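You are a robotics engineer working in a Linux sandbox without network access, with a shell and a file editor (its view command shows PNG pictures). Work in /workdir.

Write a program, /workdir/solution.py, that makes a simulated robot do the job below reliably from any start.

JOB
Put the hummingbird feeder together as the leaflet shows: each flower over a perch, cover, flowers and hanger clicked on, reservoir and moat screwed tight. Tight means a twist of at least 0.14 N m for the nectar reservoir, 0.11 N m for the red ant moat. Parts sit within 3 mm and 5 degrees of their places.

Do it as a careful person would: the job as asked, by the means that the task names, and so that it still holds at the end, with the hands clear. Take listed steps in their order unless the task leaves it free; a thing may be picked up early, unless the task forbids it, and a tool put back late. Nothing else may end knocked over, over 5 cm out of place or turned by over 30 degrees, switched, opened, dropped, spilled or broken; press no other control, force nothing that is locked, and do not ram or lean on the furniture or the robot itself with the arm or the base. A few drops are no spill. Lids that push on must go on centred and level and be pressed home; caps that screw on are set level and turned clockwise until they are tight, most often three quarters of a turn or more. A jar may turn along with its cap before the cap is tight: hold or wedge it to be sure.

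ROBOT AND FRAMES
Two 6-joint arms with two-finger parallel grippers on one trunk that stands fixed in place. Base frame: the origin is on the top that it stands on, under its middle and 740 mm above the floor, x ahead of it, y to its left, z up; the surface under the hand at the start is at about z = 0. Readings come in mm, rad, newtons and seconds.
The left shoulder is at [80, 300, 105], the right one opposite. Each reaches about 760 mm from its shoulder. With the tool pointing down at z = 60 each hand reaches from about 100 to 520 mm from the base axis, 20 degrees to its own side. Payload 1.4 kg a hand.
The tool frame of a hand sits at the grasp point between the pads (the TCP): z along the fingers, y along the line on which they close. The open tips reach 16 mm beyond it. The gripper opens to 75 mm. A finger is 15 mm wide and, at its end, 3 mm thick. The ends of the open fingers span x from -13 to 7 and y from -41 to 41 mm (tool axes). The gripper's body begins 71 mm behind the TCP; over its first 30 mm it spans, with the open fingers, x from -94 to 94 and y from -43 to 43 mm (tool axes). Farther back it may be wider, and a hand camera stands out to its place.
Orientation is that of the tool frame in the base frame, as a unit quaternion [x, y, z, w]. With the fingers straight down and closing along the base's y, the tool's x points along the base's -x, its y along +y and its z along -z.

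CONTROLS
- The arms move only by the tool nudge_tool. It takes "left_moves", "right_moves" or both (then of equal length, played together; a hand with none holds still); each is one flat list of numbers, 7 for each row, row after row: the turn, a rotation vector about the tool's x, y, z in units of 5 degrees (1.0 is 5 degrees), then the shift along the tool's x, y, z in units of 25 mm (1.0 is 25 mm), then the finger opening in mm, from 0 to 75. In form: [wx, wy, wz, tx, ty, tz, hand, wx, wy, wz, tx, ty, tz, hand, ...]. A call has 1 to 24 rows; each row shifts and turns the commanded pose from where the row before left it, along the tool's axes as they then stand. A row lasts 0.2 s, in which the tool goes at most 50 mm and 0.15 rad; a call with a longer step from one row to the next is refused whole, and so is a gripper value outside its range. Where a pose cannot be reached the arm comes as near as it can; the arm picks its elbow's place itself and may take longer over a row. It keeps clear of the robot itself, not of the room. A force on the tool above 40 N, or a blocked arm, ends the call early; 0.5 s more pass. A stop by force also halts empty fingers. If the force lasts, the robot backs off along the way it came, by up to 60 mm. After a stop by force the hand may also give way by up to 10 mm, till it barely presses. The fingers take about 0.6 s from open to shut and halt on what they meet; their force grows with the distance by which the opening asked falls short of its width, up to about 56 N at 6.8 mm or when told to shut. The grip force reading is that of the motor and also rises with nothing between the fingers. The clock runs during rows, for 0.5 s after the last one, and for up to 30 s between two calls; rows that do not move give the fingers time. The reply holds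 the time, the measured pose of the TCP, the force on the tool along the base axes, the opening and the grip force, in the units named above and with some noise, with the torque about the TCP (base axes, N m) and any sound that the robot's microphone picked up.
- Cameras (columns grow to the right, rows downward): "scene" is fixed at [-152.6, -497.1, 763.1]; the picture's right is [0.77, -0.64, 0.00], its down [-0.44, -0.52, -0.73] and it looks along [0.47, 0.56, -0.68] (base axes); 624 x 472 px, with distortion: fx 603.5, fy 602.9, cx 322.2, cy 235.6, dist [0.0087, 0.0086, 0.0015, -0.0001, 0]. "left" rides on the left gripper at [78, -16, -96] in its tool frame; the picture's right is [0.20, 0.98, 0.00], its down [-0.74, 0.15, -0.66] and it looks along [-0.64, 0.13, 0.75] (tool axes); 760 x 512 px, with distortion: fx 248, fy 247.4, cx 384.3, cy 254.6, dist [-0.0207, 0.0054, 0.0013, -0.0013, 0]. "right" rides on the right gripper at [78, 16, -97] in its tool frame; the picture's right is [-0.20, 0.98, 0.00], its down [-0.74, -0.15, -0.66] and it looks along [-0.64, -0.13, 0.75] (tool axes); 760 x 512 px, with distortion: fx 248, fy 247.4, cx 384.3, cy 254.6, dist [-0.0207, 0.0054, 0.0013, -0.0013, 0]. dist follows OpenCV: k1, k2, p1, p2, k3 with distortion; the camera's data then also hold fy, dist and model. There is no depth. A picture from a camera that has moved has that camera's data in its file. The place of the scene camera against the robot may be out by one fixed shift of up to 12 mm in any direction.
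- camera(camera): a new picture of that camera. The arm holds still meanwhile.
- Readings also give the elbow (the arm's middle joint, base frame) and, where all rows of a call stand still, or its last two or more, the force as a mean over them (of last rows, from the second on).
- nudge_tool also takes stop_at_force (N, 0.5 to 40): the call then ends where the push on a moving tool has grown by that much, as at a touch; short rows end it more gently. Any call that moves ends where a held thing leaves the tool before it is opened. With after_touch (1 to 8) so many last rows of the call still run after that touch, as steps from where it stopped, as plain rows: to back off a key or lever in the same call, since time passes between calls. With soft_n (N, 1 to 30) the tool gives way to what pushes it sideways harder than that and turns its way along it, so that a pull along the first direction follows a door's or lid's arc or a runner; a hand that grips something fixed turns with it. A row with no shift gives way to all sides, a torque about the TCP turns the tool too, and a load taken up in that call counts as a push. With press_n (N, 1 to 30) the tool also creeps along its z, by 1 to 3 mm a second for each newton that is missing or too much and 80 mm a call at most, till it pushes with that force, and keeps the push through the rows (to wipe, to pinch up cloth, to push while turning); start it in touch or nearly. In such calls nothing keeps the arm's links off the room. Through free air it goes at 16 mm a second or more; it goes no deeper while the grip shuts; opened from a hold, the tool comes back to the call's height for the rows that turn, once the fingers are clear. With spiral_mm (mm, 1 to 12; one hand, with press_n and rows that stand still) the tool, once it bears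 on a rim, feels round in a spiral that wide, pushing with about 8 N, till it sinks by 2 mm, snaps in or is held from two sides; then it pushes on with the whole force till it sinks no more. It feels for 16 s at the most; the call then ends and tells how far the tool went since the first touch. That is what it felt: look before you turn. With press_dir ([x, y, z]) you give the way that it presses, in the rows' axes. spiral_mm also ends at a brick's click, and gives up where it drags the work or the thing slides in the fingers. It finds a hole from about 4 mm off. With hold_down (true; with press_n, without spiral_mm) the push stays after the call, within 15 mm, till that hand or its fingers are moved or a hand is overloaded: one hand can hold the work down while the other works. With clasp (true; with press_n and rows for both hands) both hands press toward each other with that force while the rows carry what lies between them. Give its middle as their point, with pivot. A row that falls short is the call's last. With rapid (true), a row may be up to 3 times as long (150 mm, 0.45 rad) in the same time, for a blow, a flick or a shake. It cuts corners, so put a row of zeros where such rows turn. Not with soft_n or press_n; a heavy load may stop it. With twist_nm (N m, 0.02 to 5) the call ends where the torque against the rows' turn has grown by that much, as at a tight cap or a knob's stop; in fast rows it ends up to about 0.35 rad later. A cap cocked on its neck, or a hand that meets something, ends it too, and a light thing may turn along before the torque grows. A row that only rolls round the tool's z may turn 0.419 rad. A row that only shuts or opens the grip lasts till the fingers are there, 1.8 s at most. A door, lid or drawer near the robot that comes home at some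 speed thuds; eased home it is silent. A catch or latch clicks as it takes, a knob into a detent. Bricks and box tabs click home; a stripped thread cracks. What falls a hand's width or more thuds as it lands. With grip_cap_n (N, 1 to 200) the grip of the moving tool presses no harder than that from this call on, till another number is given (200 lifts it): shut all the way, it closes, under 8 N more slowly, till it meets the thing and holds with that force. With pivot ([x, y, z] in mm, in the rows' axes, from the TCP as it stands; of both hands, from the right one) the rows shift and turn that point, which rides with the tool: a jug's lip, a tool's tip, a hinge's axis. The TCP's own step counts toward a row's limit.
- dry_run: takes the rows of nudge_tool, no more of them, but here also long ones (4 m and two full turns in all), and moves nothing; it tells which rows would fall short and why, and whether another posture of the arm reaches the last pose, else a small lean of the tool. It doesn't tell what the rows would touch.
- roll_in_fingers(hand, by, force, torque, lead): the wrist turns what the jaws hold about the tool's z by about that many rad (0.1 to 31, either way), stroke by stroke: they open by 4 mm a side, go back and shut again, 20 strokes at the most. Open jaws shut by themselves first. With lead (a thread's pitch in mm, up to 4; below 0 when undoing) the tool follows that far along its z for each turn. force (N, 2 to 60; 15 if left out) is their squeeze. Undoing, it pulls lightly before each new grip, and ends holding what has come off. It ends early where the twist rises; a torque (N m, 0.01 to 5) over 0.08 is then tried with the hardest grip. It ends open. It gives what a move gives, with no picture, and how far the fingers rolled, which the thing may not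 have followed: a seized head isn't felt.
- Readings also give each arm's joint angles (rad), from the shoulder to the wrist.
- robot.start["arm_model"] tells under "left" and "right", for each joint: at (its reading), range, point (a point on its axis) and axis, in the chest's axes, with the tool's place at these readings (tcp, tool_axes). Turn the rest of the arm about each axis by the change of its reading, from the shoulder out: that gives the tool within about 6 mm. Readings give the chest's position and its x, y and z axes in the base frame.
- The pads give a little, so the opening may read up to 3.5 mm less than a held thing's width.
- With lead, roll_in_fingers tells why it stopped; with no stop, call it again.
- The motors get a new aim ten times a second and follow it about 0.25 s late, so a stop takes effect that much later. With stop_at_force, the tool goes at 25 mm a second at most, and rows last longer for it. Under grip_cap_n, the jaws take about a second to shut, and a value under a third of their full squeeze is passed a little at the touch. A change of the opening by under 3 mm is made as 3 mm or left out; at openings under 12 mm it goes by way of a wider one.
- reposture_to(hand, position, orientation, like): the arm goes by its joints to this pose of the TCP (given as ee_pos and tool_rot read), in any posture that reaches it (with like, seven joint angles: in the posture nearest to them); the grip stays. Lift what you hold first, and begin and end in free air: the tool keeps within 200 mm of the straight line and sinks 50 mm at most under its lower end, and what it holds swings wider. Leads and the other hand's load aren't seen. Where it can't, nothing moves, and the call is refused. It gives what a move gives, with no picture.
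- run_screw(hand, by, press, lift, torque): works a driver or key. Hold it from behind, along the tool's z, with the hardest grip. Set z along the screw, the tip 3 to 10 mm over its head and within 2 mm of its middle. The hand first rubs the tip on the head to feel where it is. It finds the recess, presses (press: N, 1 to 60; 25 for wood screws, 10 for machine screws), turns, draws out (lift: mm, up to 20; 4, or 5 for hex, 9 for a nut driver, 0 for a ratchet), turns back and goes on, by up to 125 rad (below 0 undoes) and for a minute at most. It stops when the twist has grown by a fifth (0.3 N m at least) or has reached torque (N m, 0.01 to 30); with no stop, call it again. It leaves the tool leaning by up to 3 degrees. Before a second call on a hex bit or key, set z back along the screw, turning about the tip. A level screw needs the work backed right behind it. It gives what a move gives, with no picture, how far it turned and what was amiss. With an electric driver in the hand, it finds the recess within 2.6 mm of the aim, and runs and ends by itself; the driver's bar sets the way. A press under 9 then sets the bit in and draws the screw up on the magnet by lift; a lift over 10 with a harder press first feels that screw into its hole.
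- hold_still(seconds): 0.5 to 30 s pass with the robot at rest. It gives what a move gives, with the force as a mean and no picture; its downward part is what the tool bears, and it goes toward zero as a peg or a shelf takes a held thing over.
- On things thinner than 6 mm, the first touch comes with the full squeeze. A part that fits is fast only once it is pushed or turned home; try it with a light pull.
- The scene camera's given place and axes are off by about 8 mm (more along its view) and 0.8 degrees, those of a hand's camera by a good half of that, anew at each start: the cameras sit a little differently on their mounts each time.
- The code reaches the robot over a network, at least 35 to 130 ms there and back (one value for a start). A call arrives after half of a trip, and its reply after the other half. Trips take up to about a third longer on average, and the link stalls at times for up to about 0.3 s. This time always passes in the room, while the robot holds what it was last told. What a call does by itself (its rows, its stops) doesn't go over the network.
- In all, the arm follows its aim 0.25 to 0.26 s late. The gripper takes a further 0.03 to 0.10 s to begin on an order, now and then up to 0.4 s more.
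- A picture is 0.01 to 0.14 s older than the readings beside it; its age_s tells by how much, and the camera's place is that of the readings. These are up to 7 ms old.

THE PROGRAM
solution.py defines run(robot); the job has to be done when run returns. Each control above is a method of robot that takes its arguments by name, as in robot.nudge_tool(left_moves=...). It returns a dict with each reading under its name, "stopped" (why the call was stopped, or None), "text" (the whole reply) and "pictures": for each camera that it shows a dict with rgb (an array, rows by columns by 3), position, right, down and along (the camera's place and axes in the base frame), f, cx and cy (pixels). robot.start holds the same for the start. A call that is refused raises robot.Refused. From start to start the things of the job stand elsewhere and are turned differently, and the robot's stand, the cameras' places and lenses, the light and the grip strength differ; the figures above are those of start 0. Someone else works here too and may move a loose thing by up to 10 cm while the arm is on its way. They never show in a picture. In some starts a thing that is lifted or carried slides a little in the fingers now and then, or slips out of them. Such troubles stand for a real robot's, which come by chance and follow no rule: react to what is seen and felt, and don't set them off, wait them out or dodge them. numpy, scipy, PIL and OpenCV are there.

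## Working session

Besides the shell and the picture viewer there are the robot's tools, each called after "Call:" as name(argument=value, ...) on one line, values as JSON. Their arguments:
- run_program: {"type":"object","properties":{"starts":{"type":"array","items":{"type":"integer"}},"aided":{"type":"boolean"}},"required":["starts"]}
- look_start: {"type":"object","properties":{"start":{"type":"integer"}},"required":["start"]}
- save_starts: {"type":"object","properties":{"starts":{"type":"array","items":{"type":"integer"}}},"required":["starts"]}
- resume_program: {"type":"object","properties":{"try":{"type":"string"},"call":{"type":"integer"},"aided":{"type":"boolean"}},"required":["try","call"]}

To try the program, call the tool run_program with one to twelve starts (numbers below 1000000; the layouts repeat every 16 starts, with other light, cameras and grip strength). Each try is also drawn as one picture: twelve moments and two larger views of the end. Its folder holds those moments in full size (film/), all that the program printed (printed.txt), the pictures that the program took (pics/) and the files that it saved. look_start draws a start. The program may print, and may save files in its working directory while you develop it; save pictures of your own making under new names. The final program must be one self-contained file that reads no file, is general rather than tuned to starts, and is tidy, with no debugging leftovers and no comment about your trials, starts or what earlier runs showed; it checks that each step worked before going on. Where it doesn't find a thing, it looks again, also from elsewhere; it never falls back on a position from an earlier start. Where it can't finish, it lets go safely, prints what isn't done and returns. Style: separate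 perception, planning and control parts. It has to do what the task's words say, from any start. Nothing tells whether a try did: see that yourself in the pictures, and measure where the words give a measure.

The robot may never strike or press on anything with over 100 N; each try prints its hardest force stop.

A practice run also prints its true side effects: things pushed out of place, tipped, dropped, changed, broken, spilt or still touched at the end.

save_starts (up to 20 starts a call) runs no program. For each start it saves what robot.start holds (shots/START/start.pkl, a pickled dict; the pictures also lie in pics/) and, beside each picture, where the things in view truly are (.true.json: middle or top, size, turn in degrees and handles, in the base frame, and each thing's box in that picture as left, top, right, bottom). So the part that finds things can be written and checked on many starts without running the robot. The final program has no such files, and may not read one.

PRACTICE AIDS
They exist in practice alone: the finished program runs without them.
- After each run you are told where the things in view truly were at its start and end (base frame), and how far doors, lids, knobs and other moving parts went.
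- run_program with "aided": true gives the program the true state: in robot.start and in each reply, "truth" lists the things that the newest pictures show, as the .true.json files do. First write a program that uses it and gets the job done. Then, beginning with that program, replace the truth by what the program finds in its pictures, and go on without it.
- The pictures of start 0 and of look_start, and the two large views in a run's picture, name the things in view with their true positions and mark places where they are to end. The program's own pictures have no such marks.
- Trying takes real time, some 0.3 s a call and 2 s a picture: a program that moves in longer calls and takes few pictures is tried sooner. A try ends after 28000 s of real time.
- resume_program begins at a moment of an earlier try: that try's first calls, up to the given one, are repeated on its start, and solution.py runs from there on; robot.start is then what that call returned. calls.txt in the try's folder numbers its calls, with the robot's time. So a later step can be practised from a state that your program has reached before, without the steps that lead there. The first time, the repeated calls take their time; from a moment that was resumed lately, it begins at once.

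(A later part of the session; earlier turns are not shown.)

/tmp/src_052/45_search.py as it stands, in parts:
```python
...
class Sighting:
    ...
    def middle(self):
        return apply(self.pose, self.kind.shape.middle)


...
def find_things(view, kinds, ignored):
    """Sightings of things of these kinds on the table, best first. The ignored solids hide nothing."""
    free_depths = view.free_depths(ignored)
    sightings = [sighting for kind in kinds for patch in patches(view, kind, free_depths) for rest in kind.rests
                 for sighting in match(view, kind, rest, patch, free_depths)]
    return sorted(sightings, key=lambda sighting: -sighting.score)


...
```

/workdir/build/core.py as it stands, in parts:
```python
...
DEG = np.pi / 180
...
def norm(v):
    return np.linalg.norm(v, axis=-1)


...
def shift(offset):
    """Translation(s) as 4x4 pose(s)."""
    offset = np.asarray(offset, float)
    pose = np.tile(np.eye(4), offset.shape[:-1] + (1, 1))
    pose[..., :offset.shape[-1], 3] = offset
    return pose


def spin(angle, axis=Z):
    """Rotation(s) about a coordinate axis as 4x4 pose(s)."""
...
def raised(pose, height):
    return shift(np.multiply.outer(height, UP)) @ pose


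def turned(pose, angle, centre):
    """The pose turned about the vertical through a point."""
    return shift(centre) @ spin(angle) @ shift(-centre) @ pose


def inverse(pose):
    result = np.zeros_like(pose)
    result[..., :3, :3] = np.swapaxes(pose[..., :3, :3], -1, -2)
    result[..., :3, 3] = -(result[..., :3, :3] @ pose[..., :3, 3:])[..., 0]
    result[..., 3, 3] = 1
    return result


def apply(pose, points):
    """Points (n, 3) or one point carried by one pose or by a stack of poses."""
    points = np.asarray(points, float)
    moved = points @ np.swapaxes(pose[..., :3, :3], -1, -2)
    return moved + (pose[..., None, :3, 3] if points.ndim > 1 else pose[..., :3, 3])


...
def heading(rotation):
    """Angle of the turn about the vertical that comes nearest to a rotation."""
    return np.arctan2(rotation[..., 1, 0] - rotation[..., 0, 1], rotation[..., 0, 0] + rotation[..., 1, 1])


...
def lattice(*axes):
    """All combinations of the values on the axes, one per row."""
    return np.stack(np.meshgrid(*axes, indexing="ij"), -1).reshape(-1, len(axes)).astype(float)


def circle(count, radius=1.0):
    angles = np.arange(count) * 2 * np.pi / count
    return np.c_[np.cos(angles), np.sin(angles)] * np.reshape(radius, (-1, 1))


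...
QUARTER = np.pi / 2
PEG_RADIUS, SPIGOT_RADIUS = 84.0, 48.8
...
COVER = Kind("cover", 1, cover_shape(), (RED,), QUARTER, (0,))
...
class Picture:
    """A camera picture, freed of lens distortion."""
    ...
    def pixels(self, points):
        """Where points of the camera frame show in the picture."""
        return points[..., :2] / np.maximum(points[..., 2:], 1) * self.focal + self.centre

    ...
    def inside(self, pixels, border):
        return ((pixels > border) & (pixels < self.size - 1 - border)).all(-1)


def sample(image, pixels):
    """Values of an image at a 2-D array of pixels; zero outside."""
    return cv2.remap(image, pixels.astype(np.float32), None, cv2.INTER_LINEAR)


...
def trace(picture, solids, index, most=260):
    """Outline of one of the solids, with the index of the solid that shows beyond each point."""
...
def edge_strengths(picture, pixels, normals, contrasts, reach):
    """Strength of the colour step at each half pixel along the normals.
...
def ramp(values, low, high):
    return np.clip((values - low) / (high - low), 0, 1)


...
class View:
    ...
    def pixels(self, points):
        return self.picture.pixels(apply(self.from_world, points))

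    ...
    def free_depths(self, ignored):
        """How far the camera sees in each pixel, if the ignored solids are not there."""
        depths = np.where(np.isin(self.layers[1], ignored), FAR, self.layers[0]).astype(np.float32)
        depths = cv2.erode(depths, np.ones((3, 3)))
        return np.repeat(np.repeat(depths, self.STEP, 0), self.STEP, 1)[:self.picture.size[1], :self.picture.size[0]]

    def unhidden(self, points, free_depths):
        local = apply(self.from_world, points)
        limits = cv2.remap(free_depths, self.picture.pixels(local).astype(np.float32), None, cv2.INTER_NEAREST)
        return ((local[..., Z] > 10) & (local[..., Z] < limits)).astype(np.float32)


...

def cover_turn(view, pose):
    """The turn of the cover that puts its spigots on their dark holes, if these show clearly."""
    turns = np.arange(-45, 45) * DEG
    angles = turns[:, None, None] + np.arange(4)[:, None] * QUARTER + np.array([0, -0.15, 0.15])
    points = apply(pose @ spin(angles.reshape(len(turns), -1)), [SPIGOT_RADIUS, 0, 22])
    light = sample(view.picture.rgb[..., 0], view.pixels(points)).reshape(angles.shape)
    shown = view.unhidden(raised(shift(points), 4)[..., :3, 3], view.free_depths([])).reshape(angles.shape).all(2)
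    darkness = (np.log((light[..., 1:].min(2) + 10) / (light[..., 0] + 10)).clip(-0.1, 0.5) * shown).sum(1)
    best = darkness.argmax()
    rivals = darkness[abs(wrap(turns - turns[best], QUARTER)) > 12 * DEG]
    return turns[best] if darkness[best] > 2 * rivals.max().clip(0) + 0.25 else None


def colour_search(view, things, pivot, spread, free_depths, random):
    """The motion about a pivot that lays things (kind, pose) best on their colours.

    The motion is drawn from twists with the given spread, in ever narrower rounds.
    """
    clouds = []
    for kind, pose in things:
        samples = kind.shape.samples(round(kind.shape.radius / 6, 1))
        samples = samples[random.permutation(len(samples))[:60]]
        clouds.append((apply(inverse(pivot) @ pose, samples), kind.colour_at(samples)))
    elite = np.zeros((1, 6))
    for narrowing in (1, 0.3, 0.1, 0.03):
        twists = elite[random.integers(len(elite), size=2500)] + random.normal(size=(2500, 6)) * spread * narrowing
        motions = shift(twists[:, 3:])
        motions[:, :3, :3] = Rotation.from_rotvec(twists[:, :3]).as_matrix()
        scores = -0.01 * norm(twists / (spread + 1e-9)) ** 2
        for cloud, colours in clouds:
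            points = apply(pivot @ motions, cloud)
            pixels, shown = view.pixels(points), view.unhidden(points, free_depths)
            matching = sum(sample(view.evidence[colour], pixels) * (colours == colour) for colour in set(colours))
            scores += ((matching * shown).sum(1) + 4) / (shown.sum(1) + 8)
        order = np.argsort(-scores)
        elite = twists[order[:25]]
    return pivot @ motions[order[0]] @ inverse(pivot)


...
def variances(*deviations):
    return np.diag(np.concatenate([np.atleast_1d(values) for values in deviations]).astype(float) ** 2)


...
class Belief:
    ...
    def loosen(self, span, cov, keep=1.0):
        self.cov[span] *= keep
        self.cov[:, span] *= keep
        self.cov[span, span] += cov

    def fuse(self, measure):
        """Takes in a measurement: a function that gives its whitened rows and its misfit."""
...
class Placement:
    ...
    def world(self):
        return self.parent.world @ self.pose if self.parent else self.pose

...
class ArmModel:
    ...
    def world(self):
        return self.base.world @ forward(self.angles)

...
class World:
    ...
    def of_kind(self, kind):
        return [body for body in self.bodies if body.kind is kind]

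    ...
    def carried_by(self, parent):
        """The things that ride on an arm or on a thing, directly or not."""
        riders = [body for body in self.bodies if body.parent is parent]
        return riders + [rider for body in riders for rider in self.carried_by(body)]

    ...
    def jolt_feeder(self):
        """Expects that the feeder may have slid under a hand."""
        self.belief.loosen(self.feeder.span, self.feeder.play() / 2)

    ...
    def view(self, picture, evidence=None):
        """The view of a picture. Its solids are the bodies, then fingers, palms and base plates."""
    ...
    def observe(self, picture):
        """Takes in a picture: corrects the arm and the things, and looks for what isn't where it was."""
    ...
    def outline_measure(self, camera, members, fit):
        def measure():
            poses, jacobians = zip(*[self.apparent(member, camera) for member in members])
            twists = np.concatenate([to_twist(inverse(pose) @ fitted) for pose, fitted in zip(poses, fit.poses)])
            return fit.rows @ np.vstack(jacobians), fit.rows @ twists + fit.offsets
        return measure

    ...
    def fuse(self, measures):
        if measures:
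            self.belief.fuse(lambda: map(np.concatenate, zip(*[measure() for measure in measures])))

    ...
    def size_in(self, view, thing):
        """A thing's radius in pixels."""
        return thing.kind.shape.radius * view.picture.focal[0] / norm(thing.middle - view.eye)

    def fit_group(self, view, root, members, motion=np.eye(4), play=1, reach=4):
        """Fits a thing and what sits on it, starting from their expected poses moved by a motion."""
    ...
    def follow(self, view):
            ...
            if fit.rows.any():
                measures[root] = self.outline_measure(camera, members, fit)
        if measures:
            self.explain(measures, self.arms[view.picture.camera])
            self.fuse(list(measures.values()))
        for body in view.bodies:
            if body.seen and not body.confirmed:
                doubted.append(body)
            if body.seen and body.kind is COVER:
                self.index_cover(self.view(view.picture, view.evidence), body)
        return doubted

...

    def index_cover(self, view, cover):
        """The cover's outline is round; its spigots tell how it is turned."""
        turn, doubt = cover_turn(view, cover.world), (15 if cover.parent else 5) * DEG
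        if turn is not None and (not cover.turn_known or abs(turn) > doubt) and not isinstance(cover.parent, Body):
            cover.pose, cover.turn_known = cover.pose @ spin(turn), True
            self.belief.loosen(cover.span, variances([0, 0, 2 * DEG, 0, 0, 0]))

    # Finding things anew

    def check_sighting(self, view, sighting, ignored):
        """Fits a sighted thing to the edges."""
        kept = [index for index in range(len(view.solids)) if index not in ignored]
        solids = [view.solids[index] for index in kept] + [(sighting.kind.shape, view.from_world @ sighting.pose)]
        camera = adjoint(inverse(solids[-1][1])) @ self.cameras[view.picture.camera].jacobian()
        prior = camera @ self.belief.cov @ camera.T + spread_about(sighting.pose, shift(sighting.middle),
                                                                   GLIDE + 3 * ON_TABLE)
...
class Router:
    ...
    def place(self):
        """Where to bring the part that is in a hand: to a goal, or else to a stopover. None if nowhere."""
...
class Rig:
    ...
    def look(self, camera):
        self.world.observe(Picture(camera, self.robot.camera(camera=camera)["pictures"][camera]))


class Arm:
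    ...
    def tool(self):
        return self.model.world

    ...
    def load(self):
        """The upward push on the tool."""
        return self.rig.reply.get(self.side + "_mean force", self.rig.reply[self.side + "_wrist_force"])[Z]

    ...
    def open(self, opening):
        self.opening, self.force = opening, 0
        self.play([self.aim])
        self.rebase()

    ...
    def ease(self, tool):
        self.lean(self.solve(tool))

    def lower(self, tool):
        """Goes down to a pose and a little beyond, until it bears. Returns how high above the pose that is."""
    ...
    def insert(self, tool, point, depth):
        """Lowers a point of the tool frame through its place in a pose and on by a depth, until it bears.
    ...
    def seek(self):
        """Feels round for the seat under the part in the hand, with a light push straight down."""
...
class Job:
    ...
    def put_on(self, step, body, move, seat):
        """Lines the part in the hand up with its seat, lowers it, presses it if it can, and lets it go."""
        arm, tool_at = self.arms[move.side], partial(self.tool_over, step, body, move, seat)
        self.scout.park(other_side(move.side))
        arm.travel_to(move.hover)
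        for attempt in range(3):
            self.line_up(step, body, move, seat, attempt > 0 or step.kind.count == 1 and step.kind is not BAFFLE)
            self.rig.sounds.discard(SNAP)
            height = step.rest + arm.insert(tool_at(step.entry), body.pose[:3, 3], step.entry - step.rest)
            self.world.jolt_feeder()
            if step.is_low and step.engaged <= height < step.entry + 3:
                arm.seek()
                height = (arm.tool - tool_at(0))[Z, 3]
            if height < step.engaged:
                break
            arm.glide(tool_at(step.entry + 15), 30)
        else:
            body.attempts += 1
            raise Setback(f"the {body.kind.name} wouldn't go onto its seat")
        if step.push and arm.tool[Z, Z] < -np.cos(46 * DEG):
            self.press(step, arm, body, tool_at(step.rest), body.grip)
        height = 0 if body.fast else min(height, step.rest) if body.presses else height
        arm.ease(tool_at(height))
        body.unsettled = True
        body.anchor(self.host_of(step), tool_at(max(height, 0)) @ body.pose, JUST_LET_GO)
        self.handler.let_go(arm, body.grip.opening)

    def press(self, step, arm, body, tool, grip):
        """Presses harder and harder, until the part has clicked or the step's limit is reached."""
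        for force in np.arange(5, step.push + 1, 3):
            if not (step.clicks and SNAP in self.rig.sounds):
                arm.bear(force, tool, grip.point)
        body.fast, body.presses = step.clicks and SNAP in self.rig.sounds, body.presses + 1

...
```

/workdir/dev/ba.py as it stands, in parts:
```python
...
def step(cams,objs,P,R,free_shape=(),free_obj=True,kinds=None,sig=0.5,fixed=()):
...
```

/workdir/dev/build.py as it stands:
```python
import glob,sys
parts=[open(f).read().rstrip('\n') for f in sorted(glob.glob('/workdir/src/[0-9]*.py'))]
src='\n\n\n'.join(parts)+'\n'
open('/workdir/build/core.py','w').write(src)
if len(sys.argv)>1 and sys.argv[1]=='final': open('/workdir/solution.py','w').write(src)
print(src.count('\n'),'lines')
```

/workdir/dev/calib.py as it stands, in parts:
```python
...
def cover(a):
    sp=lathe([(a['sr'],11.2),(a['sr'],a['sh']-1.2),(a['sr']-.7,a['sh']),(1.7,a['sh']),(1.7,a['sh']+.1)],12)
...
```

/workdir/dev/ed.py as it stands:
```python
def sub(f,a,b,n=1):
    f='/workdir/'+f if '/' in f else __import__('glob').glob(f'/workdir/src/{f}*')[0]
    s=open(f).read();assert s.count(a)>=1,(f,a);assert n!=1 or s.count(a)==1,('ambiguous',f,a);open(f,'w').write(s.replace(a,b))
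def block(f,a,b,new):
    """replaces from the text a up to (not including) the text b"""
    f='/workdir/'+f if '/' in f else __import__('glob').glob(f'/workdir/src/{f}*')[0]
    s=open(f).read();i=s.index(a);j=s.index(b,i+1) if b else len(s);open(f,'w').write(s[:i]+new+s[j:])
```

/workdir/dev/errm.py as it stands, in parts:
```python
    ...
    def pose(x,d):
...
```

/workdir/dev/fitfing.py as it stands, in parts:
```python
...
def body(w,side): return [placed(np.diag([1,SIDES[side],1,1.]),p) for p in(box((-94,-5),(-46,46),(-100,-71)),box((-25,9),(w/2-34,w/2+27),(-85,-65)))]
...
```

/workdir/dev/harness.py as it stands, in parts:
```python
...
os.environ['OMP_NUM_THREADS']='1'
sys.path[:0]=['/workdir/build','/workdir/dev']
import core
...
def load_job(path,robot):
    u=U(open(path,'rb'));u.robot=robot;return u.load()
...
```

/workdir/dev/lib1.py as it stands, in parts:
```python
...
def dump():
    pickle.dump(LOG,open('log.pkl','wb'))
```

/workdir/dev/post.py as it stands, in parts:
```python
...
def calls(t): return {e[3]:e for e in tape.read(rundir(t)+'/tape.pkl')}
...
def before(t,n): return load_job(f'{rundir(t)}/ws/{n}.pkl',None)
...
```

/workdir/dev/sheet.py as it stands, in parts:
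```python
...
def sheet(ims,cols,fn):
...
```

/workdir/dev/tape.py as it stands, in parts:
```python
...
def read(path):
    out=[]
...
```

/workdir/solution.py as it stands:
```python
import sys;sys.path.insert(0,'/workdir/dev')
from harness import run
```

```bash
cd /workdir; cat > /tmp/ct.py <<'E'
def scores(view,pose):
    turns=np.arange(-45,45)*DEG
    centres=apply(pose@spin(turns[:,None]+np.arange(4)*QUARTER),[SPIGOT_RADIUS,0,0]).reshape(-1,1,3)
    up=pose[:3,Z]
    across=np.cross(up,centres-view.eye);across/=norm(across)[...,None]
    away=np.cross(across,up)
    spots=np.array([(s,0,z) for s in (-3.7,3.7) for z in (12.5,15.5,18.5)]+[(-2.2,2.5,21),(0,3.3,21),(2.2,2.5,21)])
    out=spots[:,:1]*across+spots[:,1:2]*away
    points=centres+out+spots[:,2:]*up
    px=view.pixels(points);n=view.pixels(points+0.1*out)-px;n/=norm(n)[...,None]+1e-9
    st=edge_strengths(view.picture,px.reshape(-1,2),n.reshape(-1,2),np.zeros((px.size//2,3)),1)[1].max(1).reshape(px.shape[:2])
    shown=view.unhidden(points+0.6*out+2*(view.eye-points)/norm(view.eye-points)[...,None]*4,view.free_depths([]))
    edges=(ramp(st,1,7)*shown)
    edges=np.minimum(edges[:,:3].mean(1),edges[:,3:6].mean(1))*.5+edges.mean(1)*.5
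    angles = turns[:, None, None] + np.arange(4)[:, None] * QUARTER + np.array([0, -0.15, 0.15])
    points = apply(pose @ spin(angles.reshape(len(turns), -1)), [SPIGOT_RADIUS, 0, 22])
    light = sample(view.picture.rgb[..., 0], view.pixels(points)).reshape(angles.shape)
    shown = view.unhidden(raised(shift(points), 4)[..., :3, 3], view.free_depths([])).reshape(angles.shape)
    dark=np.log((light[..., 1:].min(2) + 10) / (light[..., 0] + 10)).clip(-0.1, 0.5)
    return edges.reshape(90,4),dark*shown.all(2),dark*shown[...,0]
E
dev/pp <<'E'
exec(open('/tmp/ct.py').read())
R=[]
for i in range(339):
    w,cam,data,yaw,t,n=load_job(f'/tmp/cov_{i}.pkl',None);c=[b for b in w.of_kind(COVER) if b.seen][0];v=w.view(Picture(cam,data))
    tr=wrap(yaw*DEG-heading(c.world),QUARTER)/DEG
    R.append((t,n,cam,'H' if isinstance(c.parent,ArmModel) and c.parent.side==cam else 'O' if isinstance(c.parent,ArmModel) else 'F' if c.parent else 'T',w.size_in(v,c),tr,*scores(v,c.world)))
pickle.dump(R,open('/tmp/ct.pkl','wb'))
E
cat > /tmp/ev.py <<'E'
import pickle,numpy as np
R=pickle.load(open('/tmp/ct.pkl','rb'));T=np.arange(-45,45)
def wrap(a): return (a+45)%90-45
def ev(name,f,rule):
    print(name)
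    for g in 'THOF':
        es=[]
        for t,n,cam,grp,size,tr,e,d,d1 in R:
            if grp!=g: continue
            s=f(e,d,d1);b=s.argmax();riv=s[abs(wrap(T-T[b]))>12].max().clip(0)
            es.append(wrap(T[b]-tr) if rule(s[b],riv) else np.nan)
        es=np.array(es);ok=~np.isnan(es);print('  ',g,len(es),'answered',ok.sum(),'>2:',(abs(es[ok])>2.2).sum(),'>4:',(abs(es[ok])>4).sum(),'>10:',(abs(es[ok])>10).sum(),'sd %.2f'%np.sqrt(np.mean(es[ok][abs(es[ok])<4]**2)))
for g in 'THOF':
    x=np.array([r[5] for r in R if r[3]==g]);print(g,'filter >2',(abs(x)>2.2).sum(),'of',len(x),'sd',x[abs(x)<4].std().round(2))
ev('old',lambda e,d,d1:d.sum(1),lambda b,r:b>2*r+.25)
ev('edges',lambda e,d,d1:e.sum(1),lambda b,r:b>1.5*r+.2)
ev('both',lambda e,d,d1:e.sum(1)+d1.sum(1),lambda b,r:b>1.5*r+.25)
ev('both2',lambda e,d,d1:e.sum(1)+2*d.sum(1),lambda b,r:b>1.5*r+.25)
E
python3 /tmp/ev.py
```

```text
T filter >2 165 of 165 sd nan
H filter >2 54 of 54 sd nan
O filter >2 35 of 35 sd nan
F filter >2 85 of 85 sd nan
old
   T 165 answered 91 >2: 91 >4: 91 >10: 91 sd nan
   H 54 answered 41 >2: 41 >4: 41 >10: 41 sd nan
   O 35 answered 7 >2: 7 >4: 7 >10: 7 sd nan
   F 85 answered 70 >2: 70 >4: 70 >10: 70 sd nan
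edges
   T 165 answered 131 >2: 131 >4: 131 >10: 131 sd nan
   H 54 answered 54 >2: 54 >4: 54 >10: 54 sd nan
   O 35 answered 35 >2: 35 >4: 35 >10: 35 sd nan
   F 85 answered 75 >2: 75 >4: 75 >10: 75 sd nan
both
   T 165 answered 133 >2: 133 >4: 133 >10: 133 sd nan
   H 54 answered 54 >2: 54 >4: 54 >10: 54 sd nan
   O 35 answered 32 >2: 32 >4: 32 >10: 32 sd nan
   F 85 answered 74 >2: 74 >4: 74 >10: 74 sd nan
both2
   T 165 answered 126 >2: 126 >4: 126 >10: 126 sd nan
   H 54 answered 54 >2: 54 >4: 54 >10: 54 sd nan
   O 35 answered 29 >2: 29 >4: 29 >10: 29 sd nan
   F 85 answered 73 >2: 73 >4: 73 >10: 73 sd nan
numpy/_core/_methods.py:222: RuntimeWarning: Degrees of freedom <= 0 for slice
  ret = _var(a, axis=axis, dtype=dtype, out=out, ddof=ddof,
numpy/_core/_methods.py:180: RuntimeWarning: invalid value encountered in divide
  arrmean = um.true_divide(arrmean, div, out=arrmean,
numpy/_core/_methods.py:214: RuntimeWarning: invalid value encountered in scalar divide
  ret = ret.dtype.type(ret / rcount)
numpy/_core/fromnumeric.py:3860: RuntimeWarning: Mean of empty slice.
  return _methods._mean(a, axis=axis, dtype=dtype,
numpy/_core/_methods.py:144: RuntimeWarning: invalid value encountered in scalar divide
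  ret = ret.dtype.type(ret / rcount)
```

```bash
cd /workdir; sed -i "s/^def ev(name/R=[r[:5]+(wrap(r[5]+45),)+r[6:] for r in R]\ndef ev(name/" /tmp/ev.py; cat >> /tmp/ev.py <<'E'
for t,n,cam,grp,size,tr,e,d,d1 in R:
    s=e.sum(1);b=s.argmax();riv=s[abs(wrap(T-T[b]))>12].max();s2=s+d.sum(1)
    if abs(tr)>2.2 and grp!='T' or abs(wrap(T[b]-tr))>2.2 and s[b]>1.5*riv+.2: print(t[-7:],n,grp,round(size),round(tr,1),T[b],s[b].round(2),riv.round(2),T[s2.argmax()])
E
python3 /tmp/ev.py 2>&1 | cut -c1-120
```

```text
T filter >2 23 of 165 sd 0.88
H filter >2 2 of 54 sd 0.8
O filter >2 1 of 35 sd 0.77
F filter >2 0 of 85 sd 0.74
old
   T 165 answered 91 >2: 11 >4: 7 >10: 5 sd 1.05
   H 54 answered 41 >2: 3 >4: 0 >10: 0 sd 1.10
   O 35 answered 7 >2: 4 >4: 4 >10: 0 sd 0.89
   F 85 answered 70 >2: 9 >4: 5 >10: 3 sd 1.19
edges
   T 165 answered 131 >2: 21 >4: 4 >10: 0 sd 1.40
   H 54 answered 54 >2: 4 >4: 0 >10: 0 sd 1.21
   O 35 answered 35 >2: 13 >4: 0 >10: 0 sd 1.91
   F 85 answered 75 >2: 1 >4: 0 >10: 0 sd 0.98
both
   T 165 answered 133 >2: 5 >4: 5 >10: 1 sd 0.85
   H 54 answered 54 >2: 2 >4: 0 >10: 0 sd 0.92
   O 35 answered 32 >2: 13 >4: 0 >10: 0 sd 1.89
   F 85 answered 74 >2: 1 >4: 0 >10: 0 sd 0.94
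both2
   T 165 answered 126 >2: 8 >4: 7 >10: 3 sd 0.86
   H 54 answered 54 >2: 2 >4: 0 >10: 0 sd 0.96
   O 35 answered 29 >2: 9 >4: 1 >10: 0 sd 1.74
   F 85 answered 73 >2: 1 >4: 0 >10: 0 sd 0.88
start18 2 T 53 0.5 3 0.82 0.22 1
start18 44 T 53 0.8 -2 2.52 0.51 1
start18 59 H 133 -3.8 -4 0.97 0.2 -4
start18 118 O 72 -0.0 3 3.22 0.63 3
start18 121 O 70 0.7 3 2.95 0.41 3
start20 88 T 110 0.7 -2 2.15 0.52 -1
start20 100 H 124 -4.7 -4 1.98 0.42 -4
start20 101 O 53 -3.0 -2 2.45 0.62 -2
start21 83 O 54 -0.6 3 2.89 0.66 3
start21 86 O 53 -0.6 3 2.58 0.71 2
start23 13 T 48 0.2 3 2.32 0.49 0
start23 86 O 69 -0.6 2 2.25 0.96 -7
start26 2 T 52 1.2 -2 2.61 0.87 1
start26 81 O 53 0.6 -2 2.58 0.56 2
start32 11 T 58 0.4 3 1.62 0.63 0
start32 108 O 56 0.3 3 2.66 0.92 3
start32 111 O 55 0.1 -3 2.69 0.74 -3
start33 6 T 54 -0.9 2 0.66 0.21 1
start33 29 T 74 -0.7 -4 1.03 0.49 -1
start33 36 T 52 -0.7 2 1.91 0.8 1
start33 51 T 61 -3.5 -1 1.65 0.89 -3
start33 91 O 57 -0.4 2 2.16 0.31 1
start33 94 O 55 -0.3 2 2.04 0.35 -1
start35 13 T 47 0.3 -2 2.65 0.82 0
start35 87 H 122 -0.7 2 1.34 0.51 0
start35 88 O 45 -0.6 2 2.65 0.67 2
start40 2 T 34 -18.1 -21 2.87 1.02 -18
start41 49 T 50 1.0 -2 2.27 0.61 -2
start41 117 T 46 -10.9 -4 0.89 0.31 -2
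start41 119 T 46 -11.8 -3 0.79 0.29 -3
start41 132 T 45 -10.0 -3 0.82 0.27 -2
start41 142 H 134 1.5 -1 1.38 0.15 -1
start41 144 O 62 1.6 -1 2.49 0.73 -1
start41 146 H 134 1.4 -1 1.35 0.16 -1
start41 163 F 101 1.9 -1 1.74 0.25 -1
start43 6 T 60 6.1 3 0.9 0.29 4
start44 80 T 113 2.4 0 1.86 0.17 2
start45 11 T 48 0.2 -4 1.33 0.34 -4
start45 13 T 49 0.2 3 2.34 0.71 2
start45 84 H 132 0.9 -2 1.79 0.21 0
start47 58 T 70 -0.7 -4 1.22 0.31 0
start47 94 O 70 -0.2 2 2.87 0.56 2
```

```bash
cd /workdir; python3 - <<'E'
import sys;sys.path.insert(0,'/workdir/dev')
from ed import *
block('45','def cover_turn(view, pose):','def colour_search','''# Points on a spigot's outline: how far across the line of sight, how far along it, and how high on the cover.
SPIGOT_OUTLINE = np.r_[lattice([-3.7, 3.7], [0], [12.5, 15.5, 18.5]), [(-2.2, 2.5, 21), (0, 3.3, 21), (2.2, 2.5, 21)]]


def cover_turn(view, pose):
    """The turn of the cover that puts its spigots on edges, if one turn clearly does."""
    turns, up = np.arange(-45, 45) * DEG, pose[:3, Z]
    feet = apply(pose @ spin(turns[:, None] + np.arange(4) * QUARTER), [SPIGOT_RADIUS, 0, 0]).reshape(-1, 1, 3)
    across = np.cross(up, feet - view.eye)
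    across /= norm(across)[..., None]
    outward = SPIGOT_OUTLINE[:, [X]] * across + SPIGOT_OUTLINE[:, [Y]] * np.cross(across, up)
    points = feet + outward + SPIGOT_OUTLINE[:, [Z]] * up
    pixels = view.pixels(points).reshape(-1, 2)
    normals = view.pixels(points + 0.1 * outward).reshape(-1, 2) - pixels
    strengths = edge_strengths(view.picture, pixels, normals / (norm(normals)[:, None] + 1e-9),
                               np.zeros((len(pixels), 3)), 0)[1].mean(1).reshape(points.shape[:2])
    shown = view.unhidden(points + 0.6 * outward + 0.06 * (view.eye - points), view.free_depths([]))
    edges = shown * np.maximum(strengths - 1, 0) / (strengths + 4)
    scores = (np.minimum(edges[:, :3].mean(1), edges[:, 3:6].mean(1)) + edges.mean(1)).reshape(-1, 4).sum(1)
    best = scores.argmax()
    rivals = scores[abs(wrap(turns - turns[best], QUARTER)) > 12 * DEG]
    return turns[best] if scores[best] > 1.5 * rivals.max() + 0.25 else None


''')
block('55','    def index_cover(self','    # Finding things anew','''    def index_cover(self, view, cover):
        """The cover's outline is round; its spigots tell how it is turned."""
        turn = cover_turn(self.view(view.picture, view.evidence), cover.world)
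        if turn is not None and (not cover.turn_known or abs(turn) > 2.5 * DEG):
            cover.pose, cover.turn_known = cover.pose @ spin(turn), True
            self.belief.loosen(cover.span, variances([0, 0, 3 * DEG, 0, 0, 0]))
            fit = self.fit_group(self.view(view.picture, view.evidence), cover.root, [cover], play=0)
            self.fuse([self.outline_measure(self.cameras[view.picture.camera], [cover], fit)])

''')
sub('55','''            if body.seen and body.kind is COVER:
                self.index_cover(self.view(view.picture, view.evidence), body)''','''            if body.seen and body.kind is COVER and not self.carried_by(body):
                self.index_cover(view, body)''')
E
python3 dev/build.py; dev/pp <<'E'
R=[];rng=np.random.default_rng(0)
for i in range(339):
    w,cam,data,yaw,t,n=load_job(f'/tmp/cov_{i}.pkl',None);c=[b for b in w.of_kind(COVER) if b.seen][0];v=w.view(Picture(cam,data))
    g='H' if isinstance(c.parent,ArmModel) and c.parent.side==cam else 'O' if isinstance(c.parent,ArmModel) else 'F' if c.parent else 'T'
    err=lambda:wrap((yaw+45)*DEG-heading(c.world),QUARTER)/DEG
    e0=err();ct=cover_turn(v,c.world);c.pose=c.pose@spin(rng.choice([-6,-4,4,6])*DEG);t0=time.time();w.index_cover(v,c)
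    R.append((g,e0,np.nan if ct is None else wrap(e0*DEG-ct,QUARTER)/DEG,err(),t,n,w.size_in(v,c)))
for g in 'THOF':
    x=np.array([r[1:4] for r in R if r[0]==g]);ok=~np.isnan(x[:,1]);print(g,len(x),ok.sum(),'scan >2.2',(abs(x[ok,1])>2.2).sum(),'>4',(abs(x[ok,1])>4).sum(),'rms',np.sqrt(np.mean(x[ok,1].clip(-4,4)**2)).round(2),'| after >2.2',(abs(x[ok,2])>2.2).sum(),'rms',np.sqrt(np.mean(x[ok,2].clip(-4,4)**2)).round(2))
print([(r[0],r[4][-2:],r[5],round(r[6]),round(r[2],1),round(r[3],1)) for r in R if abs(r[3])>2.2 and not np.isnan(r[2])],time.time()-t0)
E
```

```text
3017 lines
T 165 135 scan >2.2 7 >4 2 rms 1.09 | after >2.2 9 rms 1.14
H 54 53 scan >2.2 1 >4 0 rms 0.69 | after >2.2 0 rms 0.57
O 35 35 scan >2.2 0 >4 0 rms 0.82 | after >2.2 0 rms 0.6
F 85 77 scan >2.2 1 >4 0 rms 0.81 | after >2.2 3 rms 0.94
[('F', '26', 111, 69, np.float64(1.9), np.float64(3.9)), ('F', '32', 143, 173, np.float64(-0.2), np.float64(-2.7)), ('T', '33', 29, 74, np.float64(2.3), np.float64(3.3)), ('T', '33', 49, 66, np.float64(-6.0), np.float64(-5.7)), ('T', '35', 2, 54, np.float64(0.9), np.float64(2.9)), ('T', '35', 36, 57, np.float64(-3.6), np.float64(-6.8)), ('T', '41', 117, 46, np.float64(-0.9), np.float64(-6.9)), ('T', '41', 119, 46, np.float64(2.2), np.float64(-5.8)), ('T', '43', 6, 60, np.float64(3.1), np.float64(2.8)), ('T', '43', 32, 53, np.float64(-5.9), np.float64(-3.6)), ('T', '43', 46, 55, np.float64(3.7), np.float64(4.7)), ('F', '45', 119, 152, np.float64(-1.9), np.float64(-2.4))] 0.13091254234313965
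```

```bash
cd /workdir; python3 - <<'E'
import sys;sys.path.insert(0,'/workdir/dev')
from ed import *
sub('80','''        if step.push and arm.tool[Z, Z]''','''        if step.kind is COVER:
            self.square_up(step, arm, tool_at)
        if step.push and arm.tool[Z, Z]''')
sub('80','''    def press(self, step, arm, body, tool, grip):''','''    def square_up(self, step, arm, tool_at):
        """Checks how the cover is turned as it rests on the basin, since it won't turn once it has clicked."""
        for _ in range(3):
            self.rig.look(arm.side)
            if abs(heading(tool_at(0) @ inverse(arm.tool))) < 1.3 * DEG:
                return
            arm.ease(tool_at(step.rest + 2))
            arm.lower(tool_at(step.rest))

    def press(self, step, arm, body, tool, grip):''')
sub('80','''            self.world.jolt_feeder()
            if step.is_low and step.engaged <= height < step.entry + 3:
                arm.seek()
''','''            if height >= step.engaged:
                self.world.jolt_feeder()
            if step.is_low and step.engaged <= height < step.entry + 3:
                arm.seek()
''')
sub('80','''        if step.push and arm.tool[Z, Z]''','''        self.world.jolt_feeder()
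        if step.push and arm.tool[Z, Z]''')
E
python3 dev/build.py; grep -n "search\|han" runs/054_start41/log.txt | grep -v " \. " | cut -c1-110 | head -50;  dev/pp <<'E'
t='054_start41';ims=[]
for n in sorted(calls(t)):
    if calls(t)[n][0]=='camera':
        w=before(t,n);p=pic(t,n);v=w.view(p);P_=np.array([[620,431,8.]])+[-8,0,0];u=v.pixels(P_)[0];d=norm(P_[0]-v.eye)
        if apply(v.from_world,P_)[0,2]>20 and p.inside(u,10) and d<520 and p.camera!='scene':
            k=d/90;im=u8(cv2.warpAffine(p.rgb,np.array([[k,0,100-k*u[0]],[0,k,100-k*u[1]]]),(200,200),flags=cv2.INTER_CUBIC));im=np.ascontiguousarray(im[::-1,::-1]);cv2.putText(im,f'{n} d{d:.0f}',(4,16),0,.5,(255,255,0));ims.append(im)
print(len(ims));sheet(ims[:24],6,'/tmp/a.png')
E
```

```text
3030 lines
1:   0      0 START lea flo-?14 per-?13 per-?15 res?7 bas-?18 dry?12 cov-?15 han-?14 han-? han-?33 per9 moa13
6:   2     15  LOOK left 1.8s lea flo-?17 flo20 per20 flo19 per-?16 per-?18 res-?10 bas?20 dry-?14 cov20 han?1
9:   4     21  LOOK left 1.5s lea flo-?16 flo18 per19 flo17 per-?15 per-?17 res-?11 bas-?18 dry?15 han?17 baf2
12:   6     28  LOOK left 2.1s lea flo17 flo19 per20 flo17 per16 per-?18 res15 bas17 dry?15 han-?19 han-? han-
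15:   8     34  LOOK left 1.6s lea flo16 flo18 flo16 per15 per18 bas16 dry?14 han-?19 han-? han-?23 flo13
19:  11     45  LOOK left 2.0s lea flo19 per20 flo17 bas18 dry-?15 cov20 han-?18 baf25 han-? han-?28
22:  13     52  LOOK left 1.8s lea flo18 per19 flo17 res15 bas17 dry15 cov20 han-?18 baf24 han-? han-?28
25:  15     58  LOOK right 1.2s lea res11 dry12 han-?18 han-?26 per9 moa9
28:  17     63  LOOK right 2.0s lea dry12 han-?18 han-?26 moa9
31:  19     70  LOOK right 2.2s lea flo14 per17 res10 bas14 dry11 cov20 han-?19 per7 moa6 flo10
34:  21     77  LOOK right 1.6s lea flo14 per14 per17 res10 bas14 dry10 cov20 han-?19 baf25 per7 flo10
38:  24     88  LOOK right 1.1s lea res11 dry11 han-?19 per8 moa6 flo10
41:  26     93  LOOK right 0.8s lea res11 bas15 dry11 han-?19 per8 moa7 flo10
42:  27     93  LOOK scene 6.0s han-?19 han-?31 han-?24
43:  27     93  search()
44:  27     93   make_out(hanger@[638. 427.   9.])
45:  27     93    look_at_part(hanger@[638. 427.   9.])
48:  29    105     LOOK left 1.9s lea han-?18 han-?31 han-?24
49:  29    105    look_at_part(hanger@[638. 427.   9.])
52:  31    111     LOOK left 1.3s lea flo16 per18 flo14 dry11 han-?18 moa7 han-?30 han-?24
53:  31    111    look_at_part(hanger@[637. 427.   9.])
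56:  33    115     LOOK left 1.5s lea flo14 han?19 han-?31 han-?24
57:  33    115  search()
58:  33    115   make_out(hanger@[633. 459.   9.])
59:  33    115    look_at_part(hanger@[633. 459.   9.])
62:  35    119     LOOK left 0.9s lea flo15 han-?31 han-?24
63:  35    119    look_at_part(hanger@[633. 459.   9.])
66:  37    124     LOOK left 0.8s han-?31 han-?24
67:  37    124    look_at_part(hanger@[633. 459.   9.])
70:  39    127     LOOK left 1.2s lea han-?31 han-?24
71:  39    127  search()
72:  39    127   make_out(hanger@[596. 427.   9.])
73:  39    127    look_at_part(hanger@[596. 427.   9.])
76:  41    132     LOOK left 1.7s han-?24
77:  41    132    look_at_part(hanger@[596. 427.   9.])
80:  43    138     LOOK left 1.1s flo15 per19 flo15 moa7 han-?24
81:  43    138    look_at_part(hanger@[596. 427.   9.])
84:  45    142     LOOK left 1.2s lea per19 flo15 han-?24
85:  45    142  search()
89:  47    150  search()
93:  49    154  search()
249: 144    384   LOOK right 3.9s lea flo14 per19 basF[11.6 5.3 -0.2] dry9 covH[-0.1 -0.1 -1.3] bafF flo16 han
251: 146    389  LOOK left 2.6s flo17 per13 per16 dry9 covH[ 0.7 0.3 -0.8] per6 flo8 han-?
252: 147    389  LOOK right 3.2s lea flo14 per19 basF[11.6 5.3 -0.2] dry9 covH[ 0.7 -0.8 -0.7] flo16 han-?
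271: 163    420   LOOK left 2.3s flo17 per13 per16 res7 dry9 covF~[-0.3 -0.2 -0.7] per6 flo8 han-?
288: 167    438   LOOK right 2.5s lea flo17 per13 res7 dry9 covF per6 moa5 flo8 han-?
295: 173    448  LOOK right 2.5s lea flo16 perH[-1.5 2.6 0.1] res7 dry9 per6 moa5 flo8 han-?
301: 176    459  LOOK right 1.3s lea perH[-2. -2.  0.1] res7 dry9 covF flo8 han-?
305: 178    467   LOOK left 1.9s lea perH[-1.8 -2.3 -0. ] dry9 covF per6 moa5 han-?
307: 180    470  LOOK right 1.2s lea perH[-1.7 -2.3 -0.1] res7 dry9 covF flo8 han-?
17
```

View /tmp/a.png

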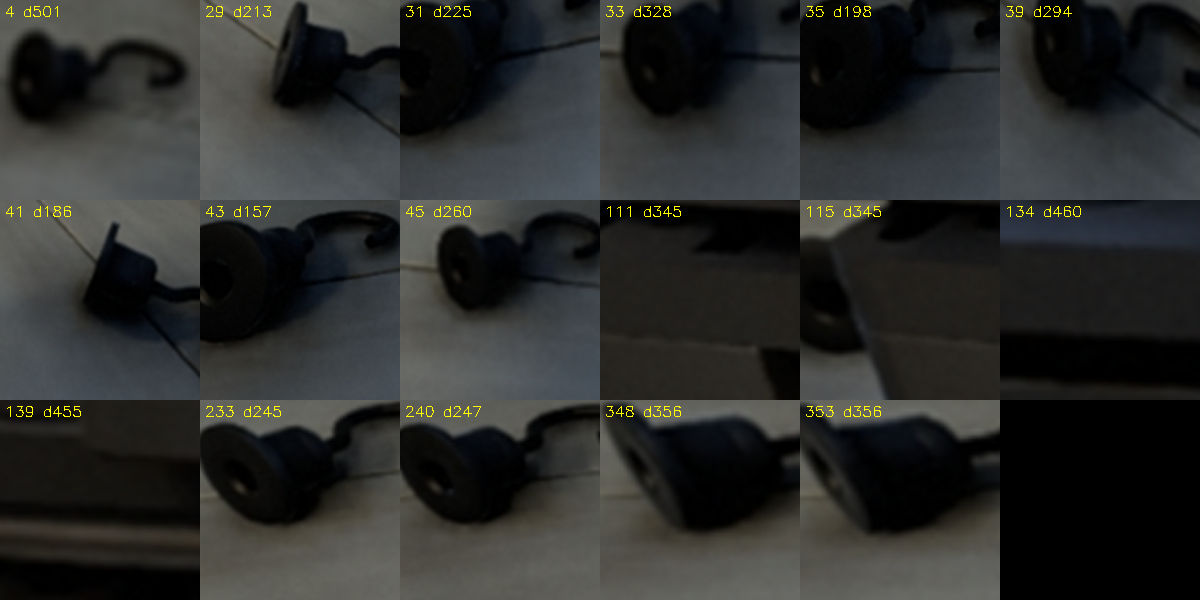

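```bash
cd /workdir; sed -n 110,218p src/45_search.py; cat > dev/sight.py <<'E'
def sight(t,ns,kind,place,r=60,n_=300):
    ims=[]
    for n in ns:
        w=before(t,n);p=pic(t,n)
        for b in w.of_kind(kind): w.bodies.remove(b)
        w.missing=lambda:[];w.observe(p);v=w.view(p)
        S=[s for s in find_things(v,{kind},[]) if norm(s.middle[:2]-place[:2])<r]
        u=v.pixels(np.array([place],float))[0];d=norm(place-v.eye);k=d/130*n_/300;M=np.array([[k,0,n_/2-k*u[0]],[0,k,n_/2-k*u[1]]])
        im=u8(cv2.warpAffine(p.rgb,M,(n_,n_),flags=cv2.INTER_CUBIC),.6);ev=np.dstack([u8(255*cv2.warpAffine(v.evidence[kind.colours[0]],M,(n_,n_)))]*3)
        txt=''
        for j,s in enumerate(S[:4]):
            f=w.check_sighting(v,s,[]);txt+=f' [{s.middle[:2].round()} h{heading(s.pose@spin(-QUARTER,Y))/DEG:.0f} x{s.pose[2,0]:.1f} y{s.pose[2,1]:.1f} sc{s.score:.2f} su{f.support[0]:.2f} de{f.detail[0]:.2f}]'
            for P_,img,col in((v.from_world@s.pose,ev,[(255,0,0),(0,255,0),(0,120,255),(255,255,0)][j]),(f.poses[0],im,[(255,0,0),(0,255,0),(0,120,255),(255,255,0)][j])):
                if j<2:
                    o=trace(p,[(kind.shape,P_)],0)
                    for x in p.pixels(apply(P_,o.points)): cv2.circle(img,tuple(((M[:,:2]@x+M[:,2])*16).astype(int).tolist()),12,col,-1,cv2.LINE_AA,4)
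        print(n,round(d),txt);cv2.putText(im,str(n),(4,16),0,.5,(255,255,0));ims+=[im,ev]
    return ims
E
dev/pp <<'E'
exec(open('/workdir/dev/sight.py').read())
sheet(sight('054_start41',[29,31,33,41,45,233],HANGER,np.array([632,432,8])),4,'/tmp/a.png')
E
```

```text
    cast = eye + (points - eye) * ((eye[Z] - height) / (eye[Z] - points[:, Z:]).clip(20))
    cells = np.round((cast - middle)[order, :2] / cell * 2).astype(int).clip(-80, 80)
    half = abs(cells).max(0) // 2 + 5
    labels = np.full(4 * half + 1, -1)
    labels[tuple((cells + 2 * half).T)] = kind.colour_at(samples)[order]
    masks = {colour: cv2.morphologyEx(np.float32(labels == colour), cv2.MORPH_CLOSE, np.ones((3, 3)))
             for colour in set(kind.colours)}
    return {colour: cv2.blur(mask, (2, 2))[::2, ::2] for colour, mask in masks.items()}


def overlap_scores(templates, evidence, visible):
    """How well the templates match the evidence at each place: 1 if fully, with a clear surround."""
    def correlate(image, kernel):
        return cv2.filter2D(image, -1, kernel, borderType=cv2.BORDER_CONSTANT).clip(0)
    whole = sum(templates.values())
    near, wide = (cv2.dilate(np.float32(whole > 0.2), cv2.getStructuringElement(cv2.MORPH_ELLIPSE, (size, size)))
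                  for size in (3, 9))
    coloured = sum(evidence.values()) * visible
    common = sum(correlate(evidence[colour] * visible, template) for colour, template in templates.items())
    expected, found = correlate(visible, whole ** 2), correlate(coloured ** 2, near)
    clutter = correlate(coloured + 0.4 * (1 - visible), wide - near) / (wide - near).sum()
    return 2 * common / (expected + found + 1e-3) * np.sqrt(ramp(expected / (whole ** 2).sum(), 0, 0.85)) - clutter


def patches(view, kind, free_depths):
    """Table places of the patches of colour that are large enough for a thing of that kind."""
    height = apply(kind.rests[0], kind.shape.middle)[Z]
    main = kind.colours[len(kind.colours) // 2]
    mask = np.uint8((view.evidence[main] > 0.4) & (free_depths > 0))
    if main in (BLACK, WHITE, PINK):
        mask = cv2.morphologyEx(mask, cv2.MORPH_OPEN, np.ones((3, 3)))
    places = view.on_plane(np.c_[columns, rows], height)
    depths = apply(view.from_world, places)[:, Z]
    usable = within_reach(places) & (depths < free_depths[rows, columns])
    labels = cv2.connectedComponents(mask)[1][rows, columns][usable]
    areas = np.bincount(labels, (depths[usable] / view.picture.focal[0]) ** 2, 1) / kind.shape.radius ** 2
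    found = [places[usable][labels == label] for label in np.flatnonzero((areas > 0.08) & (areas < 60))]
    return [patch for patch in found if len(patch) >= 12]


def match(view, kind, rest, patch, free_depths):
    """The poses in which a thing in that resting pose fits a patch of colour best."""
    height, cell = apply(rest, kind.shape.middle)[Z], kind.shape.radius / 13
    patch = view.on_plane(view.pixels(patch), height)
    centre = np.median(patch[:, :2], axis=0)
    low = np.maximum(patch[:, :2].min(0), centre - 60 * cell) - 20 * cell
    high = np.minimum(patch[:, :2].max(0), centre + 60 * cell) + 20 * cell
    xs, ys = np.arange(low[X], high[X], cell), np.arange(low[Y], high[Y], cell)
    grid = lattice(xs, ys, [height]).reshape(len(xs), len(ys), 3)
    visible, pixels = view.unhidden(grid, free_depths), view.pixels(grid)
    evidence = {colour: sample(view.evidence[colour], pixels) for colour in set(kind.colours)}
    yaws = np.arange(0, max(kind.period_at(rest), 1e-3), 10 * DEG)
    scores = np.array([overlap_scores(silhouettes(kind, shift(centre) @ spin(yaw) @ rest, view.eye, height, cell),
                                      evidence, visible) for yaw in yaws])
    best, found = scores.max(0), []
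    for i, j in np.argwhere((best > 0.45) & (best == cv2.dilate(best, np.ones((13, 13)))) & within_reach(grid)):
        first = scores[:, i, j].argmax()
        other_end = scores * (abs(wrap(yaws - yaws[first])) > 2)[:, None, None] * (norm(grid - grid[i, j]) < 5 * cell)
        for turn, row, column in ((first, i, j), np.unravel_index(other_end.argmax(), scores.shape)):
            if turn == first and (row, column) == (i, j) or other_end[turn, row, column] > best[i, j] - 0.1:
                found.append(Sighting(kind, shift([xs[row], ys[column]]) @ spin(yaws[turn]) @ rest,
                                      scores[turn, row, column]))
    return found


def find_things(view, kinds, ignored):
    """Sightings of things of these kinds on the table, best first. The ignored solids hide nothing."""
    free_depths = view.free_depths(ignored)
    sightings = [sighting for kind in kinds for patch in patches(view, kind, free_depths) for rest in kind.rests
                 for sighting in match(view, kind, rest, patch, free_depths)]
    return sorted(sightings, key=lambda sighting: -sighting.score)


def same_place(a, b):
    """Whether two things would overlap so much that only one of them can be there."""
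    radii = [min(thing.kind.shape.high[:2]) for thing in (a, b)]
    return LEAFLET not in (a.kind, b.kind) and norm((a.middle - b.middle)[:2]) < max(*radii, 0.75 * sum(radii))


def distinct(sightings):
    kept = []
    for sighting in sightings:
        if not any(same_place(sighting, other) for other in kept):
            kept.append(sighting)
    return kept


def find_leaflet(view, ignored):
    """The upright leaflet, by its pattern of red drawings on blank paper."""
    seen = np.float32(view.free_depths(ignored) > 0)
    reddish = cv2.GaussianBlur(view.evidence[RED] + view.evidence[PINK], (0, 0), 1) * seen
    blank = view.evidence[CREAM] * seen
    marks = DRAWINGS[:, None, :2] + DRAWINGS[:, None, 2:] * circle(4, 0.5)
    margins = DRAWINGS[:, None, :2] + (DRAWINGS[:, None, 2:] + 14) * circle(4)
    face = apply(LEAFLET.rests[0] @ spin(LEAFLET_LEAN, Y), np.insert(np.r_[marks, margins].reshape(-1, 2), 0, 0, axis=1))
    places = lattice(np.arange(300, 900, 16), np.arange(-600, 600, 16), np.arange(-70, 71, 7) * DEG)
    for step in (4, 1, 0):
        scores = []
        for chunk in np.array_split(places, len(places) // 20000 + 1):
            pixels = view.picture.pixels(apply(view.from_world @ shift(chunk[:, :2]) @ spin(chunk[:, 2]), face))
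            red, paper, shown = (sample(image, pixels).reshape(-1, 2, len(DRAWINGS), 4).mean(3)
                                 for image in (reddish, blank, seen))
            scores.append(((red[:, 0] - red[:, 1]) * (0.3 + 0.7 * paper[:, 1]) - 0.3 * shown[:, 0]).sum(1))
        best = places[np.argmax(np.concatenate(scores))]
        places = best + lattice(*[np.arange(-4, 5)] * 3) * [step, step, 0.4 * step * DEG]
    return Sighting(LEAFLET, shift(best[:2]) @ spin(best[2]) @ LEAFLET.rests[0], scores[0].max())


29 226  [[643. 425.] h-9 x0.0 y-1.0 sc0.76 su0.49 de0.40] [[649. 414.] h21 x0.0 y-1.0 sc0.76 su0.24 de0.28] [[652. 414.] h-1 x0.0 y1.0 sc0.76 su0.28 de0.31] [[643. 425.] h-31 x0.0 y1.0 sc0.74 su0.57 de0.48]
31 240  [[632. 427.] h-19 x0.0 y-1.0 sc0.78 su0.52 de0.42] [[632. 427.] h-41 x0.0 y1.0 sc0.78 su0.64 de0.51] [[630. 456.] h51 x0.0 y-1.0 sc0.68 su0.22 de0.20] [[587. 432.] h-149 x0.0 y-1.0 sc0.64 su0.18 de0.15]
33 341  [[636. 426.] h-19 x0.0 y-1.0 sc0.75 su0.53 de0.43] [[636. 426.] h-41 x0.0 y1.0 sc0.75 su0.63 de0.51] [[630. 457.] h61 x0.0 y-1.0 sc0.67 su0.22 de0.19] [[636. 455.] h29 x0.0 y1.0 sc0.64 su0.22 de0.19]
41 198  [[636. 412.] h-9 x0.0 y-1.0 sc0.84 su0.30 de0.25] [[636. 412.] h-31 x0.0 y1.0 sc0.78 su0.33 de0.25] [[636. 415.] h1 x0.0 y-1.0 sc0.76 su0.38 de0.30] [[636. 415.] h-21 x0.0 y1.0 sc0.71 su0.42 de0.31]
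45 275  [[635. 424.] h-19 x0.0 y-1.0 sc0.76 su0.67 de0.55] [[635. 424.] h-41 x0.0 y1.0 sc0.73 su0.80 de0.65] [[627. 459.] h71 x0.0 y-1.0 sc0.67 su0.47 de0.41] [[638. 451.] h19 x0.0 y1.0 sc0.65 su0.41 de0.41]
233 262  [[633. 422.] h-41 x0.0 y1.0 sc0.89 su0.75 de0.65] [[633. 422.] h-19 x0.0 y-1.0 sc0.87 su0.61 de0.54] [[636. 446.] h19 x0.0 y1.0 sc0.82 su0.30 de0.24] [[636. 446.] h41 x0.0 y-1.0 sc0.82 su0.32 de0.27]
```

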